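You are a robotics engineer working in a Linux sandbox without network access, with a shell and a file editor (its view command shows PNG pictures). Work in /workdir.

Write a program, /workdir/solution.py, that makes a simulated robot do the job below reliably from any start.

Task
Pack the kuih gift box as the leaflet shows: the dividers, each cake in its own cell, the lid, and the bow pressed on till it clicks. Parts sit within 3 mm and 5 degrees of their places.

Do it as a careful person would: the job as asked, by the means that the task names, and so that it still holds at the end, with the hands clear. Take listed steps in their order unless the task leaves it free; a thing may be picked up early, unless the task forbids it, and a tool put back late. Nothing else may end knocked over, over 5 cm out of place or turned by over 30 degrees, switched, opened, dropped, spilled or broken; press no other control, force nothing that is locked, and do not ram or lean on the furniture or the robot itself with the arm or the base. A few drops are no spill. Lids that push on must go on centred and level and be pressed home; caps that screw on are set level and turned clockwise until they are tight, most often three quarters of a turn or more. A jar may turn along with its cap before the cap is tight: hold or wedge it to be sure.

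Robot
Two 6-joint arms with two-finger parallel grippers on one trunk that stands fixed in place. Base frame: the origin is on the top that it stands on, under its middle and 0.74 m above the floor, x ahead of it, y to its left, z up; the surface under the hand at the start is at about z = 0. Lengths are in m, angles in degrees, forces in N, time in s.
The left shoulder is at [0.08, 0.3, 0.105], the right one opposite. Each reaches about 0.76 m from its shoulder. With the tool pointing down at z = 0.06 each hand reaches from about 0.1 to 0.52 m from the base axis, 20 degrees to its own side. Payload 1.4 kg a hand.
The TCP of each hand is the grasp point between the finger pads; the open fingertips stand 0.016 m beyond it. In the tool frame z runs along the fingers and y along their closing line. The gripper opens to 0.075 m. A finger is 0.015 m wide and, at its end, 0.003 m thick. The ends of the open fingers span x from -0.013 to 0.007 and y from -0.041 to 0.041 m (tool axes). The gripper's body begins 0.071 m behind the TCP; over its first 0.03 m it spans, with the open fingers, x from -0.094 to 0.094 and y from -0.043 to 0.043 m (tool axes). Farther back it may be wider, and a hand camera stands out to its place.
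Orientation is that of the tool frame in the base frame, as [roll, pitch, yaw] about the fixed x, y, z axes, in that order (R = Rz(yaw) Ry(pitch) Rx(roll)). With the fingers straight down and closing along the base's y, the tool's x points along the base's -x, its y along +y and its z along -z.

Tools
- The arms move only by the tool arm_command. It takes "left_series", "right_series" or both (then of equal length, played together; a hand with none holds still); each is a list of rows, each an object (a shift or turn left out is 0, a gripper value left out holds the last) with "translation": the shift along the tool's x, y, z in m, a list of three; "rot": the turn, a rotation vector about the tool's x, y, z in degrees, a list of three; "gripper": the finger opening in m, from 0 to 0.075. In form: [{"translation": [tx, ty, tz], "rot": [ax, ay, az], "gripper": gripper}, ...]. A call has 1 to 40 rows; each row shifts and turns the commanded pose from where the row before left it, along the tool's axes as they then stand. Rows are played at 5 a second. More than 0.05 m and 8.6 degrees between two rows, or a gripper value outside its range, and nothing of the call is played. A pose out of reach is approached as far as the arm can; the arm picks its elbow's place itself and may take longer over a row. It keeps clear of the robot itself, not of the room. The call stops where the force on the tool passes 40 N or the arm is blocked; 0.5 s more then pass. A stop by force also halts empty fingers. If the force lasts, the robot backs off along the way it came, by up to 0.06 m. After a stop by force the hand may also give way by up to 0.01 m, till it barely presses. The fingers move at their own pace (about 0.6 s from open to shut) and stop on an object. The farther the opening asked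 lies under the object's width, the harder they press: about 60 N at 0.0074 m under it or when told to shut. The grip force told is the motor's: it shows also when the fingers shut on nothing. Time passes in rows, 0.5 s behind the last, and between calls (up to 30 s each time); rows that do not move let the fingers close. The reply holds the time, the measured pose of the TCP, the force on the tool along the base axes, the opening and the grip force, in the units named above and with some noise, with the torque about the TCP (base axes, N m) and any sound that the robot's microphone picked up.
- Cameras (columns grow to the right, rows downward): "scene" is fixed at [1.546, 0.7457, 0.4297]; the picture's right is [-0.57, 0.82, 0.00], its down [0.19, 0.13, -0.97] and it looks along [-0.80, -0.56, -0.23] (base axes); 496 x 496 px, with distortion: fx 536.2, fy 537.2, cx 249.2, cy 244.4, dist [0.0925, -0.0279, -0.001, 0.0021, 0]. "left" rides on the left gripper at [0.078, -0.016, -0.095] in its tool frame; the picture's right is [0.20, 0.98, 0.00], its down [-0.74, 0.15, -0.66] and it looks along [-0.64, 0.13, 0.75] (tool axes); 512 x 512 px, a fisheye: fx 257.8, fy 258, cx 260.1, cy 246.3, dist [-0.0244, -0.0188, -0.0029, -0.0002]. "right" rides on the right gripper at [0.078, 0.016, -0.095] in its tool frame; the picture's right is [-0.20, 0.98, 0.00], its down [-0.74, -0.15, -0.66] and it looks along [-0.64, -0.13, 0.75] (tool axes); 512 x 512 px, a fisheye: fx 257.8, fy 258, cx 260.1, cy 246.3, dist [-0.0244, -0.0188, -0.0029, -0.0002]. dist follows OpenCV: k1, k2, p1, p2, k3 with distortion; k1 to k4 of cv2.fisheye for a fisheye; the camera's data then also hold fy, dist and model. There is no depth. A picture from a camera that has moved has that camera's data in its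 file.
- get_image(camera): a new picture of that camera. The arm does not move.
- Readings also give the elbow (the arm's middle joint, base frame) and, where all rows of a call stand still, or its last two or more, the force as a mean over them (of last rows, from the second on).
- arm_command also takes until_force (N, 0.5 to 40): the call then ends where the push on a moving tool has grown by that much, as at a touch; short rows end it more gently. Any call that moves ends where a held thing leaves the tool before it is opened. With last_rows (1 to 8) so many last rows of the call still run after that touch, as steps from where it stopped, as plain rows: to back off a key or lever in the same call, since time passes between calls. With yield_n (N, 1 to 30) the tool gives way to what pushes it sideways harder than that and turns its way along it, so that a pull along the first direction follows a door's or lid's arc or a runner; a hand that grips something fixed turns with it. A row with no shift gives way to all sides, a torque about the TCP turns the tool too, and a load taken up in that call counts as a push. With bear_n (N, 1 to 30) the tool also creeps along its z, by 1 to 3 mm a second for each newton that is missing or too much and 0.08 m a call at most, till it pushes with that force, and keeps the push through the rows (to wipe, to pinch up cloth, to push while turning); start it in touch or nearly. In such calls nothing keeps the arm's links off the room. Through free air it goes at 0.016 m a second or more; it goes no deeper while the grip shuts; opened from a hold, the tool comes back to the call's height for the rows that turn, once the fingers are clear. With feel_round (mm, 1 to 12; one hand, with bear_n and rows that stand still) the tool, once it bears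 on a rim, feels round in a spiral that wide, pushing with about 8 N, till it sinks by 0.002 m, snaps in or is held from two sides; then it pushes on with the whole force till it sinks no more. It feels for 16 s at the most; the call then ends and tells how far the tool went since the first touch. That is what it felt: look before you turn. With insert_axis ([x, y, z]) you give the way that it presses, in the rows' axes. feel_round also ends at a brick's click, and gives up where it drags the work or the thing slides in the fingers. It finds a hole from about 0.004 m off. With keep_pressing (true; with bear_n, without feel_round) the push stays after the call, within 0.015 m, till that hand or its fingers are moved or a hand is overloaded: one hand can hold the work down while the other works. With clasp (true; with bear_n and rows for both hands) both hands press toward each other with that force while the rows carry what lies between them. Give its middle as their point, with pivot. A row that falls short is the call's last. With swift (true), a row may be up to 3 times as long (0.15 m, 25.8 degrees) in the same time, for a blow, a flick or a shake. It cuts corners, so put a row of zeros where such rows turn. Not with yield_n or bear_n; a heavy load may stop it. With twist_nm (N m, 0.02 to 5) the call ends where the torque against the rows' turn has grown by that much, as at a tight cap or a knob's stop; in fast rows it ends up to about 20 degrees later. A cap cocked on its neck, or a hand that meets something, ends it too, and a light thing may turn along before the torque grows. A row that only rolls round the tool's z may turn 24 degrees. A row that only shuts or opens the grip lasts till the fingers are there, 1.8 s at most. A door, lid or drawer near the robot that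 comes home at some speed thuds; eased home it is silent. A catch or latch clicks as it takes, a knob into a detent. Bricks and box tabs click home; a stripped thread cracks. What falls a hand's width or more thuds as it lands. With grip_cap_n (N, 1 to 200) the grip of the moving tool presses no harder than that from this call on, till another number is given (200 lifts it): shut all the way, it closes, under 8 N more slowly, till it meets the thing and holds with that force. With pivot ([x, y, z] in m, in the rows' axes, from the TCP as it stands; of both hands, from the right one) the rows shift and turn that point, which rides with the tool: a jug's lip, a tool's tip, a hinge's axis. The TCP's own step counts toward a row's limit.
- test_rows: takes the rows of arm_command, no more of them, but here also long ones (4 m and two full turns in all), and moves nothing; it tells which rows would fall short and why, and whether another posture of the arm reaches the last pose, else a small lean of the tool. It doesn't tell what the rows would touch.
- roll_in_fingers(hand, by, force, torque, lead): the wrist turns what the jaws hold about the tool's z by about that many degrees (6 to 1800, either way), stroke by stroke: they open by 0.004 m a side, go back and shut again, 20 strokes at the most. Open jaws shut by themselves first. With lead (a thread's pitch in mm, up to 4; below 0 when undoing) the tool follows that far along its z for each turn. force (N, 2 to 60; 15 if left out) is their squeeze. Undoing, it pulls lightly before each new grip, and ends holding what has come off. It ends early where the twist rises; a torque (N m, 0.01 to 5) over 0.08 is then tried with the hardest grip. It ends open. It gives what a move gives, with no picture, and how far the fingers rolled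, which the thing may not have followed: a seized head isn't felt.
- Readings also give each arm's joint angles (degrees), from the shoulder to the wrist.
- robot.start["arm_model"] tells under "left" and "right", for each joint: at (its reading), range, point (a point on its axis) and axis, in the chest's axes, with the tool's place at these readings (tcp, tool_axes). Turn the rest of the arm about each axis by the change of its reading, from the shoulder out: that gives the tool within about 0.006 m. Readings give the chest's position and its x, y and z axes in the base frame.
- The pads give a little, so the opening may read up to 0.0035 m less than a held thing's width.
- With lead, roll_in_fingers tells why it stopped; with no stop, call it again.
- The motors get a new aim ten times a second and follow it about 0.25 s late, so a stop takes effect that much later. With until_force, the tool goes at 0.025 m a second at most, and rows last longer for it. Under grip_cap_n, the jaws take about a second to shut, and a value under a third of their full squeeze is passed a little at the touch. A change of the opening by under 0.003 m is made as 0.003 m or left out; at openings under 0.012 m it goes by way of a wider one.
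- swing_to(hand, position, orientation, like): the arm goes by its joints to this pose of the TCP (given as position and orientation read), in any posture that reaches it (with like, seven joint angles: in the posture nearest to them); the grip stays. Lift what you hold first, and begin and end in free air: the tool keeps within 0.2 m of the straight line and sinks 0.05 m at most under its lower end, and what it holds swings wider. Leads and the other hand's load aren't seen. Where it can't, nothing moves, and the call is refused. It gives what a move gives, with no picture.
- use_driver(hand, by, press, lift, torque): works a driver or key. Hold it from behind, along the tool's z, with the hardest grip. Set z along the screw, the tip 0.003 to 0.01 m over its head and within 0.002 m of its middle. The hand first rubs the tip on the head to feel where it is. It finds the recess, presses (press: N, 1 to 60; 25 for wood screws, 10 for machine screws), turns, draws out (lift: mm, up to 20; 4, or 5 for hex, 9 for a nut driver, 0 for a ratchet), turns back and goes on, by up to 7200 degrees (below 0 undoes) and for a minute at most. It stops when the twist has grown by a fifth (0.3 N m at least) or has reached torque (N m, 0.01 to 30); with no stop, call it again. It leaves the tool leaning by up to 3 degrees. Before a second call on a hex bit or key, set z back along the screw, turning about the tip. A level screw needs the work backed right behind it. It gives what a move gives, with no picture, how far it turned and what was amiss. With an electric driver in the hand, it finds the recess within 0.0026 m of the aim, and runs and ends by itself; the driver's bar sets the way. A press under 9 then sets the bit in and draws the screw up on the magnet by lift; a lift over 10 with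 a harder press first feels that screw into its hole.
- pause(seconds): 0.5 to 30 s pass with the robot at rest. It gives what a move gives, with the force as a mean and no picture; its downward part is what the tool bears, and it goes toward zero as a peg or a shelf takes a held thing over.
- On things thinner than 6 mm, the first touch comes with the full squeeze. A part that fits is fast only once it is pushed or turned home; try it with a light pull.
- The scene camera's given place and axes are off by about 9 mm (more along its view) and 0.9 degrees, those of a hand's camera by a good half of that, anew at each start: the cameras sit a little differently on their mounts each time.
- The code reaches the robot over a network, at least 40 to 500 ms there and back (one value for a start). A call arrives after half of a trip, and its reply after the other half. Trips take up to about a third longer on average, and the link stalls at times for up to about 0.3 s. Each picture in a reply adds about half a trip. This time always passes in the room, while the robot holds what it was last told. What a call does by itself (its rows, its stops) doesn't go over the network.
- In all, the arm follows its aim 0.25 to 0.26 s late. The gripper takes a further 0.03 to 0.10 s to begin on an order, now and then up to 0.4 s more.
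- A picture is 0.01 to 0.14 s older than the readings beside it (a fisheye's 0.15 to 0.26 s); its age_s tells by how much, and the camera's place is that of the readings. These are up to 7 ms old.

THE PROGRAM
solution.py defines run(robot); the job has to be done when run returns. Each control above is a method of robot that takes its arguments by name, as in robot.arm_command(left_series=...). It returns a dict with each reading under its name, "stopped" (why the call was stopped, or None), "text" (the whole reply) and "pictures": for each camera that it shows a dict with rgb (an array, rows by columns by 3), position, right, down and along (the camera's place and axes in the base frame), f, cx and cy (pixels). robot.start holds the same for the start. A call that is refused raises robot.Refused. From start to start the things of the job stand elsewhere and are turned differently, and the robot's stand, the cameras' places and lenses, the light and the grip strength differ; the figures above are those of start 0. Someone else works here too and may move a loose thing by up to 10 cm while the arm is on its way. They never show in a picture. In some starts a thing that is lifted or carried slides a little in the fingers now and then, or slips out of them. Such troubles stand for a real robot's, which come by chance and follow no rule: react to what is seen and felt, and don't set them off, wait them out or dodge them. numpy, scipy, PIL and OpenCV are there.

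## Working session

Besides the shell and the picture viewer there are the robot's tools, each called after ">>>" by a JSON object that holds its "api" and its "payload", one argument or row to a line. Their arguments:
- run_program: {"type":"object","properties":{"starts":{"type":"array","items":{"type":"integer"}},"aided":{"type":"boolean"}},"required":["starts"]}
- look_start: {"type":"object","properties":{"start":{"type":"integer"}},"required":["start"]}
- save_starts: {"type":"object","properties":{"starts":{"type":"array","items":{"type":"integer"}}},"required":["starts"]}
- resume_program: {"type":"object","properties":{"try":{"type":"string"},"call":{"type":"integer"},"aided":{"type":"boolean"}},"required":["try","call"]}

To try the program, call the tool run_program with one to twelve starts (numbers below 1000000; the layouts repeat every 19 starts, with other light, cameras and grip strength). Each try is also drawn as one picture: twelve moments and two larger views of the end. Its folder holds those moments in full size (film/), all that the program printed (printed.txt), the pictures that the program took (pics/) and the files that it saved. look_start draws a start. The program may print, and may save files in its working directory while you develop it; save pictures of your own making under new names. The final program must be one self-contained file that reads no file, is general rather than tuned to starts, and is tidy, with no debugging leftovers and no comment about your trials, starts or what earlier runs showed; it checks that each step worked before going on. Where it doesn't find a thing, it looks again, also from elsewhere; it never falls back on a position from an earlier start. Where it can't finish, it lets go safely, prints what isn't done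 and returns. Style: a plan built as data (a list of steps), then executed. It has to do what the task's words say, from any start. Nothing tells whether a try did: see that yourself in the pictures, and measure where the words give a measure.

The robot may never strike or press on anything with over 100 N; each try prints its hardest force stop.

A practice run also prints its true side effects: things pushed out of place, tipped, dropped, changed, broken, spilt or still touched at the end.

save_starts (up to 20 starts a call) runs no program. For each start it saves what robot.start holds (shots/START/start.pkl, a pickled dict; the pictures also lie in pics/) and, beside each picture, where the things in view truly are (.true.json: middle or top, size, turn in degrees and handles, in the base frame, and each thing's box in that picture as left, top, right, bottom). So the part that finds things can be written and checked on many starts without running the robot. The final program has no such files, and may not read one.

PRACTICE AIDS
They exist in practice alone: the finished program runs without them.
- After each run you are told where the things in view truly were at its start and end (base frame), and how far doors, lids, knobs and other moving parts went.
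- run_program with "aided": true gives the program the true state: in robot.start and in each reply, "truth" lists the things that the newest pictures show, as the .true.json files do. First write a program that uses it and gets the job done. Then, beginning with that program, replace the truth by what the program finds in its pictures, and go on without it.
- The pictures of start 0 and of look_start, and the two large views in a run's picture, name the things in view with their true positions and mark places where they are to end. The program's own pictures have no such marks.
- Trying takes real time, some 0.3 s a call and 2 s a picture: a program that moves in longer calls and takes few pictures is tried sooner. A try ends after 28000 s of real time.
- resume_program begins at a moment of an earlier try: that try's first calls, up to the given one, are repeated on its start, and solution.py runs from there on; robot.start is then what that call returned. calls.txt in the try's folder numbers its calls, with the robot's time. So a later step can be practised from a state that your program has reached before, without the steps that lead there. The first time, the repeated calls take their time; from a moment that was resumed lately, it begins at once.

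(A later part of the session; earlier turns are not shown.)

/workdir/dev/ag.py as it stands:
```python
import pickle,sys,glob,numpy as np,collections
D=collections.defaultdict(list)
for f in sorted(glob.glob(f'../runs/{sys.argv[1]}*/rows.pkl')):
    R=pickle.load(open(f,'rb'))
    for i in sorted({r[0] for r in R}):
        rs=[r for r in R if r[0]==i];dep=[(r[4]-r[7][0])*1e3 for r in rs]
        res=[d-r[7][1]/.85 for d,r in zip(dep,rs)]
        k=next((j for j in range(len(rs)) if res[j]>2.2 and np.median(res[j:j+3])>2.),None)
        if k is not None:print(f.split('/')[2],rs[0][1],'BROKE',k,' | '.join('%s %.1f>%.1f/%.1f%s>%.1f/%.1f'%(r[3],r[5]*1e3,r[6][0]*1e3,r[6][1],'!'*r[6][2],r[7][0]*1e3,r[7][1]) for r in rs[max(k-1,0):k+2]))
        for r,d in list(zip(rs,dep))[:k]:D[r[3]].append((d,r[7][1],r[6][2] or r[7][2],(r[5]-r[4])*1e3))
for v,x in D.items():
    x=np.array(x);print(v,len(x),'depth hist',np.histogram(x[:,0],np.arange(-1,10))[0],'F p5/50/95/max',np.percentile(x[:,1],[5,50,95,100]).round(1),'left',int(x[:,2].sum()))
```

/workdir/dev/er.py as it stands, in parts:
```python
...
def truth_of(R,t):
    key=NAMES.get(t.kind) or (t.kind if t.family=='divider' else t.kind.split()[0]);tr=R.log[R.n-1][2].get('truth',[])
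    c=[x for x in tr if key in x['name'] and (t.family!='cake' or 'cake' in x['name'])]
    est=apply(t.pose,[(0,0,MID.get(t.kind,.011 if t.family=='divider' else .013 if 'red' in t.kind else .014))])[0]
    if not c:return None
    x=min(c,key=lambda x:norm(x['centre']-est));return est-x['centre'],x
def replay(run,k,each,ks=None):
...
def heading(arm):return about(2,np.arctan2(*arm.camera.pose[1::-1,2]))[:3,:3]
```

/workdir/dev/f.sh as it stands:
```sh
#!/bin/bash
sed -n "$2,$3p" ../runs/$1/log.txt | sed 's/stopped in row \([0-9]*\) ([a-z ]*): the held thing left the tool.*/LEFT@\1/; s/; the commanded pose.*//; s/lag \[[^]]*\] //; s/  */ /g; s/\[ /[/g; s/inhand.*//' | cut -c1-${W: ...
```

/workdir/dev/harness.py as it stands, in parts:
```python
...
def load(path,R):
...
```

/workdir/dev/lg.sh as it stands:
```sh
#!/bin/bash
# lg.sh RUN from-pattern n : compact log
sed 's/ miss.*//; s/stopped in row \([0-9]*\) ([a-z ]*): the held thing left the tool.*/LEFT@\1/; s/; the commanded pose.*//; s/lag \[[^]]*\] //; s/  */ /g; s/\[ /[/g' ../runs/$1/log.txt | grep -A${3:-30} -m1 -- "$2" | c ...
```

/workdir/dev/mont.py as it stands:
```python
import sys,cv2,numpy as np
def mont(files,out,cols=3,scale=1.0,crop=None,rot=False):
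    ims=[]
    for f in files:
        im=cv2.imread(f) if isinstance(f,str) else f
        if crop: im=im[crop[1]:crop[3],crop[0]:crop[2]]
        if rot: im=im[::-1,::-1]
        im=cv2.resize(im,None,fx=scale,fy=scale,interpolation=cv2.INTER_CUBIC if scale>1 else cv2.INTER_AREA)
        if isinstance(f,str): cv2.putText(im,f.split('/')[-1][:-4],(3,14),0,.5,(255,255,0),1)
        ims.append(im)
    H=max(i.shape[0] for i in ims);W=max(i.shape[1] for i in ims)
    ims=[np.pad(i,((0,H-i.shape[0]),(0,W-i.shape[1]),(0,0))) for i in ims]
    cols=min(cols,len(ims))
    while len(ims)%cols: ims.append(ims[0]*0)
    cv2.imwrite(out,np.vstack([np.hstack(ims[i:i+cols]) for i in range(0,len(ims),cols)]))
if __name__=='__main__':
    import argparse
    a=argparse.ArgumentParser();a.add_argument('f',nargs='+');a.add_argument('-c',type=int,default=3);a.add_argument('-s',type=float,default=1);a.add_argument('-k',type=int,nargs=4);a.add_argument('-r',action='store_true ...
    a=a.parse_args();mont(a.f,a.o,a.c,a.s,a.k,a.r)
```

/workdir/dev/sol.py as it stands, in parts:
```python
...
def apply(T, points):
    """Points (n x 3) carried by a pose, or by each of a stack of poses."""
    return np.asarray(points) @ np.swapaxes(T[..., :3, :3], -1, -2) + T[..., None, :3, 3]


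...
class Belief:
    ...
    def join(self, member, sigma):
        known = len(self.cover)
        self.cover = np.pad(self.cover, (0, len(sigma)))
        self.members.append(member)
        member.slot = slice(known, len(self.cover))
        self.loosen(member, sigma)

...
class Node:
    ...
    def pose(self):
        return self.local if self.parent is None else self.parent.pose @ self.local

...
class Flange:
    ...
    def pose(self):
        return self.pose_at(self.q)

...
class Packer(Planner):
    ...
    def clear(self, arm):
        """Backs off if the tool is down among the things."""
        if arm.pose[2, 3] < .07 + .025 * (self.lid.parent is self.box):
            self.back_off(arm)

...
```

>>> {"api": "run_program", "payload": {
  "starts": [20,21],
  "aided": true
}}

```text
start 20: the program ran to its end; ended at 2007 s after 1410 calls; force stops 0; side effects: kuih piece4 broken; picture: runs/070_start20/film.png
truly, at the start (base frame, m): gift box middle [0.291, 0.213, 0.019], turned -133.0 degrees; yellow divider middle [0.416, 0.408, 0.017], turned -132.0 degrees; yellow divider middle [0.44, 0.386, 0.017], turned -132.0 degrees; white divider middle [0.464, 0.365, 0.017], turned -132.0 degrees; white divider middle [0.488, 0.344, 0.017], turned -132.0 degrees; yellow tapioca cake middle [0.199, -0.057, 0.018], turned -138.0 degrees; pink layer cake middle [0.196, 0.036, 0.018], turned -131.0 degrees; blue rice cake middle [0.154, -0.105, 0.018], turned -135.0 degrees; green rice cake middle [0.244, -0.009, 0.018], turned -128.0 degrees; red bean cake middle [0.106, -0.06, 0.017], turned -132.0 degrees; green rice cake middle [0.292, -0.054, 0.018], turned -136.0 degrees; blue rice cake middle [0.201, -0.15, 0.018], turned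 -129.0 degrees; pink layer cake middle [0.151, -0.012, 0.018], turned -133.0 degrees; yellow tapioca cake middle [0.247, -0.102, 0.018], turned -137.0 degrees; clear lid middle [0.626, 0.262, 0.016], turned -121.0 degrees; ribbon bow middle [0.404, 0.067, 0.018], turned -86.0 degrees
truly, at the end (base frame, m): gift box middle [0.291, 0.213, 0.019], turned -133.0 degrees; yellow divider middle [0.416, 0.408, 0.017], turned -132.0 degrees; yellow divider middle [0.44, 0.386, 0.017], turned -132.0 degrees; white divider middle [0.464, 0.365, 0.017], turned -132.0 degrees; white divider middle [0.488, 0.344, 0.017], turned -132.0 degrees; yellow tapioca cake middle [0.199, -0.059, 0.018], turned -139.0 degrees; pink layer cake middle [0.198, 0.036, 0.018], turned -132.0 degrees; blue rice cake middle [0.152, -0.106, 0.018], turned -135.0 degrees; green rice cake middle [0.245, -0.009, 0.018], turned -129.0 degrees; red bean cake middle [0.104, -0.06, 0.017], turned -137.0 degrees; green rice cake middle [0.293, -0.055, 0.018], turned -136.0 degrees; blue rice cake middle [0.2, -0.151, 0.018], turned -129.0 degrees; pink layer cake middle [0.149, -0.013, 0.018], turned -134.0 degrees; yellow tapioca cake middle [0.247, -0.103, 0.018], turned -137.0 degrees; clear lid middle [0.626, 0.262, 0.016], turned -121.0 degrees; ribbon bow middle [0.404, 0.067, 0.018], turned -86.0 degrees
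real 2064s cpu 19s looks 28 calls 1410

start 21: the program ran to its end; ended at 1850 s after 1546 calls; force stops 0; side effects: kuih piece4 broken; picture: runs/070_start21/film.png
truly, at the start (base frame, m): gift box middle [0.315, -0.266, 0.019], turned -40.0 degrees; yellow divider middle [0.115, -0.179, 0.017], turned -11.0 degrees; yellow divider middle [0.121, -0.148, 0.017], turned -11.0 degrees; white divider middle [0.127, -0.117, 0.017], turned -11.0 degrees; white divider middle [0.133, -0.085, 0.017], turned -11.0 degrees; yellow tapioca cake middle [0.552, -0.418, 0.018], turned -82.0 degrees; pink layer cake middle [0.473, -0.369, 0.018], turned -75.0 degrees; blue rice cake middle [0.567, -0.482, 0.018], turned -79.0 degrees; green rice cake middle [0.537, -0.354, 0.018], turned -72.0 degrees; red bean cake middle [0.503, -0.497, 0.017], turned -76.0 degrees; green rice cake middle [0.601, -0.339, 0.018], turned -80.0 degrees; blue rice cake middle [0.632, -0.467, 0.018], turned -73.0 degrees; pink layer cake middle [0.488, -0.433, 0.018], turned -77.0 degrees; yellow tapioca cake middle [0.617, -0.403, 0.018], turned -81.0 degrees; clear lid middle [0.317, 0.087, 0.016], turned 71.0 degrees; ribbon bow middle [0.456, -0.083, 0.018], turned 63.0 degrees
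truly, at the end (base frame, m): gift box middle [0.315, -0.266, 0.019], turned -40.0 degrees; yellow divider middle [0.115, -0.179, 0.017], turned -11.0 degrees; yellow divider middle [0.121, -0.148, 0.017], turned -11.0 degrees; white divider middle [0.127, -0.117, 0.017], turned -11.0 degrees; white divider middle [0.133, -0.085, 0.017], turned -11.0 degrees; yellow tapioca cake middle [0.55, -0.423, 0.018], turned -80.0 degrees; pink layer cake middle [0.471, -0.374, 0.018], turned -73.0 degrees; blue rice cake middle [0.568, -0.486, 0.018], turned -77.0 degrees; green rice cake middle [0.534, -0.359, 0.018], turned -70.0 degrees; red bean cake middle [0.504, -0.493, 0.017], turned -61.0 degrees; green rice cake middle [0.601, -0.344, 0.018], turned -79.0 degrees; blue rice cake middle [0.639, -0.469, 0.018], turned -74.0 degrees; pink layer cake middle [0.486, -0.44, 0.018], turned -75.0 degrees; yellow tapioca cake middle [0.612, -0.406, 0.018], turned -79.0 degrees; clear lid middle [0.317, 0.087, 0.016], turned 71.0 degrees; ribbon bow middle [0.456, -0.083, 0.018], turned 63.0 degrees
real 1942s cpu 23s looks 27 calls 1546
```

```bash
cd /workdir/dev; python3 ag.py 070 | cut -c1-220
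```

```text
070_start20 red cake BROKE 7 (7.0, 1, 7.7) 40.5>30.0/2.4>30.0/2.3 | (6.7, 1, 7.7) 40.2>25.7/0.0!>25.7/0.2 | (7.0, 1.4, 7.7) 40.8>24.8/0.9>24.8/0.7
070_start20 green cake BROKE 38 (6.7, 1, 7.7) 38.9>29.4/1.5>29.4/1.0 | (7.0, 1.4, 7.7) 39.4>30.5/0.6>24.8/3.4 | (7.3, 1, 7.7) 39.4>30.5/1.0>27.0/3.1
070_start21 red cake BROKE 38 (7.3, 1, 7.7) 41.0>31.4/1.6>31.4/2.0 | (7.0, 1, 7.7) 40.3>25.9/1.0!>26.2/0.8 | (6.7, 1, 7.7) 40.0>23.7/2.9!>25.6/0.1
(7.0, 1.4, 7.7) 171 depth hist [  2  13  25 105  10   3  13   0   0   0] F p5/50/95/max [0.8 1.9 4.5 5.8] left 0
(7.3, 1, 7.7) 171 depth hist [  0   4  45 119   2   1   0   0   0   0] F p5/50/95/max [0.8 1.5 2.7 4.4] left 0
(7.0, 1, 7.7) 171 depth hist [10 18 30 95 10  8  0  0  0  0] F p5/50/95/max [0.8 1.6 3.2 4.4] left 0
(6.7, 1, 7.7) 170 depth hist [ 4 36 21 78  5 24  2  0  0  0] F p5/50/95/max [0.9 1.7 3.8 4.3] left 0
```

```bash
cd /workdir/dev; python3 - <<'E'
import pickle,glob,numpy as np
out=[]
for f in glob.glob('../runs/0[67]*/rows.pkl'):
    R=[r for r in pickle.load(open(f,'rb')) if 'red' in r[1] and r[3][1]<8]
    for r in R:
        out.append((round(r[5]*1e3,1),r[3][1],round(r[6][0]*1e3,1),r[6][1]))
        if r[7][1]<1.1 and r[7][0]<.028:break
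out.sort()
import itertools
for lo,hi in ((39,39.9),(39.9,40.45),(40.45,40.9),(40.9,41.3),(41.3,43)):
    print(lo,' '.join('%s/%s'%(o[2],o[3]) for o in sorted(out,key=lambda o:-o[2]) if lo<=o[0]<hi and o[1]<1.5))
print('cap2',' '.join('%s>%s/%s'%(o[0],o[2],o[3]) for o in out if o[1]>1.5))
E
grep -n -A14 "WAY bow" ../runs/065_start23/log.txt | tail -3 | cut -c1-80; W=130 ./f.sh 065_start23 578 625 | grep -v "^look.*left" | sed 's/miss.*//' | head -48
```

```text
39 32.9/0.8 32.9/0.9 32.8/0.6 32.8/0.7 32.8/1.0 32.7/0.9 32.7/0.5 32.7/0.6 32.7/1.1 32.4/0.7 32.4/1.5 30.4/1.6 29.4/4.0 29.2/4.0 28.9/3.7 28.4/3.8
39.9 33.3/0.6 32.9/0.8 31.7/1.8 31.2/1.8 30.1/2.4 30.0/2.9 29.2/3.4 29.1/4.0 28.8/4.1 28.8/4.2 28.6/4.2 28.5/3.4 25.9/1.0 25.7/0.0
40.45 32.0/0.7 32.0/0.9 32.0/1.2 32.0/1.5 32.0/1.5 31.7/0.9 31.2/1.8 30.4/2.3 30.1/2.1 30.0/2.2 30.0/2.4 30.0/1.9 29.4/3.7 29.1/3.4 29.1/3.7 28.8/3.2 28.8/3.9
40.9 32.4/1.4 32.4/0.7 32.3/1.3 32.3/0.8 32.3/1.3 32.0/1.0 32.0/0.9 31.4/1.6 31.4/1.6 31.3/1.3 30.7/2.1 30.7/2.5 30.7/1.8 30.4/2.0 30.4/2.2 30.4/2.4 30.1/2.9
41.3 32.6/1.4 32.3/1.4 32.1/1.9 32.1/1.3 32.0/0.7 32.0/1.3 32.0/1.7 31.9/1.5 31.9/1.6 31.7/1.5 31.6/1.6 31.6/1.7 30.7/2.5
cap2 39.0>29.8/3.5 39.0>32.3/1.1 39.0>29.1/4.7 39.2>29.2/3.9 39.2>30.0/2.8 39.4>28.5/4.7 39.4>28.4/5.3 39.4>26.9/2.0 39.4>30.1/3.0 39.6>29.2/3.1 39.6>29.2/3.5 39.6>29.2/3.9 39.6>29.6/2.8 39.6>29.6/2.8 39.6>29.6/3.3 39.7>30.4/2.7 39.7>31.1/1.8 39.7>28.6/4.0 39.7>29.7/3.3 39.7>29.4/3.3 40.0>29.6/3.3 40.0>29.7/3.0 40.0>29.7/3.5 40.0>29.7/3.8 40.0>29.7/4.1 40.0>30.5/2.4 40.0>29.7/2.6 40.0>29.8/2.7 40.2>31.6/1.2 40.2>31.9/2.2 40.4>30.0/2.9 40.8>30.5/2.8 41.0>30.5/2.4 41.2>31.6/1.5 41.6>27.6/5.8 41.6>28.0/5.7 41.6>31.2/1.3 41.8>27.8/5.7 41.8>29.7/3.4 41.8>32.1/1.8 42.0>28.8/3.6
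628-  555 t905 r 3 p [446.6  53.3  89.2] lag [ 1.  -0.6  3.8] F [3.8 3.2 1.2] w4
629-  556 t906 r 3 p [446.7  53.4  89.2] lag [ 0.8 -0.5  3.8] F [-0.9 -0.7 -1.2]
630-  557 t908 r 3 p [446.7  53.4  89.3] lag [ 0.9 -0.7  3.7] F [ 0.7  0.3 -0.2]
 511 t852 r 3 p [445.5 53.2 94.8] F [2.5 2.6 1.3] w44.1 g5.9 
 512 t853 r 3 p [446.7 52.8 96. ] F [-4.2 -3. -1.7] w44.1 g6.0 
 513 t855 r 3 p [447. 51.9 92. ] F [7.3 5.7 2.6] w44.1 g5.6 
 514 t856 r 3 p [446.5 52.5 91.6] F [-0.8 -0.5 -0.1] w44.1 g5.1 
 515 t857 r 3 p [447.1 51.7 91.7] F [2.6 1.4 0.6] w44.1 g6.0 
look 144 right bow:68/196/3943/91 lid:89/1455/4495/140 
 517 t859 r 3 p [446.5 52.4 89.3] F [0.1 0.1 -0.6] w44.1 g5.8 
 518 t860 r 3 p [445.8 52.5 89.4] F [2.1 1.2 0.4] w44.1 g5.7 
 519 t862 r 6 p [446.5 53.3 83. ] F [0.2 0. 4.3] w44.4 g4.5 
SETBACK the bow is caught on its way down
 520 t863 r 4 p [446.4 53.3 83.3] F [2.2 1.5 2.8] w44.4 g4.9 
 521 t865 r 8 p [444.8 53.1 128.8] F [8.2 6.2 3.8] w44.4 g4.4 
WAY bow right 0.4 tilt 28 at [-1.4 2.2 27.9]
 522 t867 r 3 p [443. 51. 113.9] F [4.7 4.1 2.4] w44.4 g4.8 
look 145 right bow:76/200/3785/90 lid:89/1458/3517/136 
 524 t869 r 5 p [446.4 52.2 95.1] F [1.6 2.9 2. ] w44.4 g4.5 
look 146 right bow:66/196/3843/92 lid:95/1455/4549/137 
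 526 t870 r 3 p [445.7 52.1 90.8] F [1.2 0.9 0.1] w44.4 g4.5 
 527 t872 r 3 p [444.7 52.9 90.7] F [0.4 -0.2 -0.4] w44.4 g4.9 
look 147 right bow:64/200/3855/91 lid:90/1455/4460/134 
 529 t874 r 6 p [445.9 55.4 83.8] F [4.1 2.2 4. ] w44.4 g4.9 
SETBACK the bow is caught on its way down
 530 t875 r 4 p [445.9 55.4 83.6] F [2.4 1.8 2.2] w44.4 g4.9 
 531 t878 r 8 p [445.4 54.9 131.8] F [-3.5 -2.1 -3.1] w44.4 g5.1 
WAY bow right 0.4 tilt 28 at [-1.5 2.3 27.9]
 532 t879 r 3 p [444.9 53.9 120.1] F [0.2 1. -0. ] w44.4 g4.4 
look 148 right bow:69/194/3821/91 lid:88/1441/3727/131 
 534 t881 r 5 p [445.8 51.7 95.7] F [-0.3 0.6 -0.4] w44.4 g4.6 
look 149 right bow:61/196/3793/99 lid:87/1450/4724/132 
 536 t882 r 3 p [447.6 51.3 93.4] F [2.9 3. 1.7] w44.4 g4.8 
 537 t884 r 3 p [447.6 51.3 93.4] F [1. 1.1 0.6] w44.4 g4.5 
 538 t885 r 3 p [447.6 51.3 93.4] F [1.2 1. 0.5] w44.4 g5.2 
 539 t886 r 3 p [447.3 50.9 90.8] F [3.3 2.8 1.1] w44.4 g4.9 
look 150 right bow:66/194/3858/96 lid:86/1465/4663/135 
 541 t888 r 6 p [448.8 53. 83.5] F [2.1 2. 2.2] w44.4 g4.4 
SETBACK the bow is caught on its way down
 542 t890 r 4 p [448.8 53. 83.5] F [2.1 1.9 2.5] w44.4 g3.8 
 543 t892 r 8 p [449.1 52.5 131. ] F [9.4 6.5 3.8] w44.4 g5.0 
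WAY bow right 0.4 tilt 28 at [-1.5 2.3 27.9]
 544 t893 r 3 p [446.3 49.9 118.9] F [6.6 4.8 2.2] w44.4 g5.0 
look 151 right bow:69/198/3821/93 lid:85/1454/3243/125 
 546 t896 r 5 p [445.6 52.9 95.2] F [1.9 0.9 -0.4] w44.4 g4.9 
look 152 right bow:58/196/3802/98 lid:95/1435/4780/130 
 548 t897 r 4 p [446.1 54.2 91.3] F [-3.8 -3.2 -1.5] w44.4 g4.7 
 549 t898 r 3 p [446.2 54.4 92.6] F [-4.2 -3.4 -1.6] w44.4 g5.0 
 550 t900 r 3 p [447.2 53.4 92.8] F [1.8 1.4 0.9] w44.4 g4.7 
 551 t901 r 3 p [447.5 53. 92.6] F [-1.4 -1.5 -0.9] w44.4 g4.5 
 552 t902 r 3 p [447.5 53.5 90.6] F [-0. -0.3 0.2] w44.4 g4.7 
```

```bash
cd /workdir/dev; cat > eb.py <<'E'
from er import *
import sys
def each(W,R,arm,w):
    if arm.held is W.bow and W.lid in w and W.bow.pose[2,3]<.075:
        b,l=truth_of(R,W.bow),truth_of(R,W.lid);H=heading(arm)
        tb=b[1];off=(np.array(tb['centre'])-l[1]['centre'])*1e3
        out.append('%d err%s true%s t%d/%.0f s%.0f'%(W.looks,((b[0]-l[0])@H*1e3).round(1),(off@H)[:2].round(0),tb['tilt'],np.arccos(W.bow.pose[2,2])/DEG,W.bow.latest.share*100))
for run in sys.argv[1:]:
    out=[];replay(run,14,each);print(run,' | '.join(out[-8:]))
E
python3 eb.py 065_start20 065_start23 065_start24 065_start25 065_start27 2>&1 | grep -v Setback; python3 mont.py ../runs/065_start23/L{139,141,150,152}.jpg -c 4 -s 1.1 -k 130 130 400 400
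```

```text
065_start20 111 err[-0.7 -0.6  0.3] true[1. 0.] t1/0 s76 | 112 err[-0.3 -0.3  0.6] true[1. 0.] t2/0 s75
065_start23 143 err[-0.8 -0.9 -0.4] true[1. 2.] t0/0 s62 | 144 err[-0.1 -0.5  1. ] true[ 1. -1.] t0/0 s69 | 146 err[-0.3 -0.3  0.2] true[1. 1.] t4/0 s66 | 147 err[-1.   0.4 -0.1] true[1. 1.] t4/0 s65 | 149 err[-0.2 -0.2 -0.1] true[0. 0.] t6/0 s61 | 150 err[-0.5  0.5 -0.1] true[ 1. -2.] t6/0 s67 | 152 err[ 0.6  0.2 -0.5] true[-0.  1.] t7/0 s58 | 153 err[ 0.4 -0.  -0.2] true[2. 1.] t7/0 s56
065_start24 129 err[-1.  -0.3  1. ] true[1. 0.] t1/0 s85 | 130 err[-3.2  3.   1.9] true[2. 0.] t1/0 s89 | 132 err[ 0.5 -0.3  0.2] true[0. 0.] t12/1 s61 | 133 err[ 0.6 -0.8 -0.3] true[-1.  1.] t13/1 s59
065_start25 159 err[-0.1  0.7  0.6] true[ 1. -1.] t0/0 s53 | 160 err[-0.3  0.2  0.5] true[0. 0.] t0/0 s58
065_start27 111 err[-0.6  0.1  0.1] true[ 1. -0.] t0/0 s72 | 112 err[-0.4 -0.   0.4] true[0. 0.] t0/0 s78
```

View /workdir/dev/v.png

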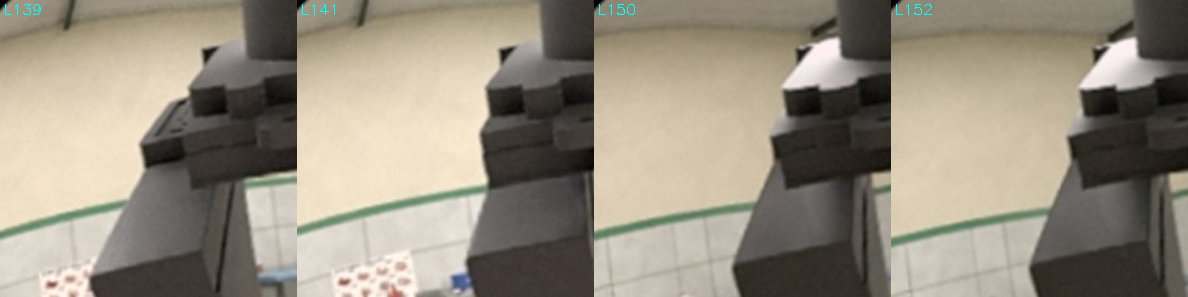

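```bash
cd /workdir/dev; python3 -c "
import cv2;print(cv2.imread('../runs/065_start23/L144.jpg').shape)"; python3 mont.py ../runs/065_start23/L{144,152}.jpg ../runs/065_start24/L130.jpg -c 3 -s 0.9 -k 300 480 760 1000; W=110 ./lg.sh 065_start24 "look 129" 12
```

```text
(1024, 1024, 3)
look 129 left bow:85/206/4882/108 lid:72/1475/3519/114 inhand [6.8 -0.1 27.7 -173.4 -22.8 30. ]
 434 t719 l 3 p [413.4 195.6 90.2] F [1.3 -0.3 1. ] w44.9 g6.1 
 435 t721 l 3 p [412.4 196.3 91. ] F [-3.3 1.1 -2. ] w44.9 g5.4 
 436 t722 l 3 p [414.7 195.2 92. ] F [-2.7 1. -1.2] w44.9 g6.3 
look 130 left bow:88/204/4890/108 lid:72/1470/4054/120 inhand [6.9 -0.1 27.6 -173.4 -22.8 30.1]
 438 t724 l 3 p [416.3 192.4 90.1] F [-0.8 0.9 0.5] w44.9 g6.0 
 439 t725 l 3 p [415.5 191.7 88.1] F [1.8 0.1 1.1] w44.9 g6.4 
 440 t727 l 6 p [423.9 191.6 80. ] F [0.8 -0.7 1.9] w44.9 g2.9 
SETBACK the bow is caught on its way down
 441 t728 l 4 p [423.9 191.6 80. ] F [0.9 0.2 3. ] w44.9 g2.1 
 442 t731 l 9 p [424.3 192.1 131.4] F [1.6 -0.5 -0.2] w44.6 g1.7 
WAY bow left 0.2 tilt 20 at [2.7 0.6 28.3]
 443 t733 l 9 p [417.5 193.8 119.6] F [0.6 -0.9 1. ] w44.6 g1.4 
```

View /workdir/dev/v.png

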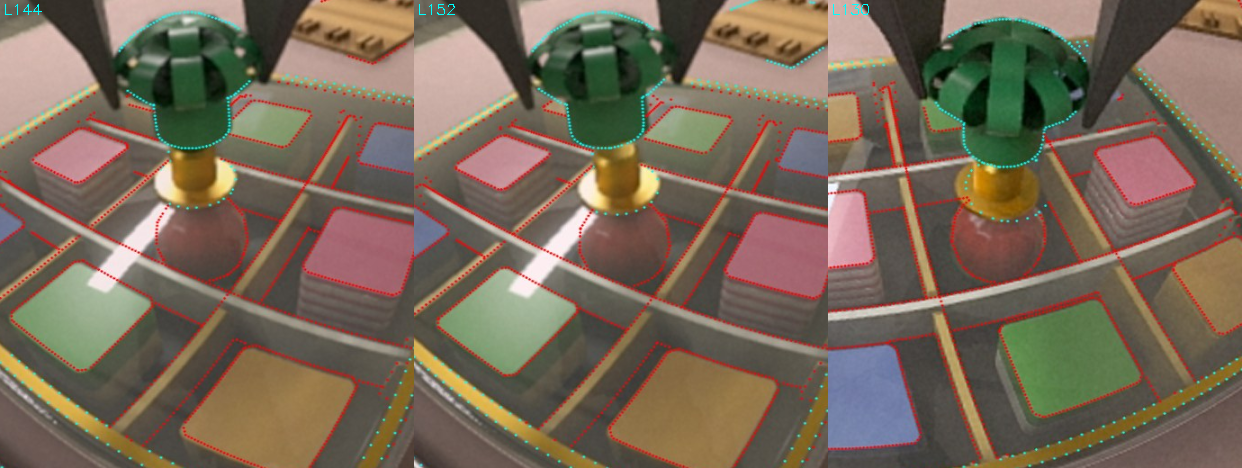

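```bash
cd /workdir/dev; cat > eb2.py <<'E'
from er import *
import sys
S={}
def each(W,R,arm,w):
    S['W']=W;S['on']=arm.held is W.bow and W.lid in w and W.bow.pose[2,3]<.075
    if S['on']:
        b,l=truth_of(R,W.bow),truth_of(R,W.lid);S['H']=heading(arm);out.append('| L%d e%s:'%(W.looks,((b[0]-l[0])@S['H']*1e3)[:2].round(1)))
old=Arm.send
def send(a,*x,**k):
    r=old(a,*x,**k);W=S.get('W')
    if S.get('on') and a.held is W.bow:
        d=(W.bow.pose[:3,3]-apply(W.lid.pose,[(0,0,STUD_FOOT)])[0])@S['H']*1e3
        if d[2]<30:out.append('%.1f,%.1f,%.0f'%tuple(d))
    return r
Arm.send=send
for run in sys.argv[1:]:
    out=[];S.clear();replay(run,14,each);t=' '.join(out).split('|');print(run,*[x for i,x in enumerate(t) if i%2==0 and i],sep='\n  ')
E
python3 eb2.py 065_start20 065_start23 065_start24 065_start25 065_start27 2>&1 | grep -v Setback
```

```text
065_start20
   L112 e[-0.3 -0.3]: -0.5,0.5,18 0.7,-0.4,21 -0.1,0.2,18 -0.5,0.3,3 -0.4,0.3,1 -0.5,0.2,2
065_start23
   L144 e[-0.1 -0.5]: 0.5,-0.1,18 -0.1,0.4,18 1.6,0.7,12 1.5,0.8,12 
   L147 e[-1.   0.4]: 2.6,2.7,12 2.6,2.7,12 
   L150 e[-0.5  0.5]: 3.5,-0.8,12 3.5,-0.8,12 
   L153 e[ 0.4 -0. ]: 2.6,1.0,19 1.5,0.9,18 1.6,0.9,18 1.6,0.9,18 1.6,0.9,18 1.8,0.5,6 2.4,0.5,2 2.4,0.5,2
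065_start24
   L130 e[-3.2  3. ]: 0.6,0.1,20 -0.3,-0.5,18 9.3,-0.5,10 9.3,-0.5,10 
   L133 e[ 0.6 -0.8]: -0.6,0.4,18 0.6,-0.1,19 1.2,-0.3,4 1.3,-0.1,4 1.2,-0.1,4
065_start25
   L160 e[-0.3  0.2]: 0.7,-0.6,6 0.7,-0.7,1 1.0,-0.7,0 0.9,-0.6,0
065_start27
   L112 e[-0.4 -0. ]: 0.0,-0.1,3 -0.3,-0.4,1 -0.2,-0.7,1
```

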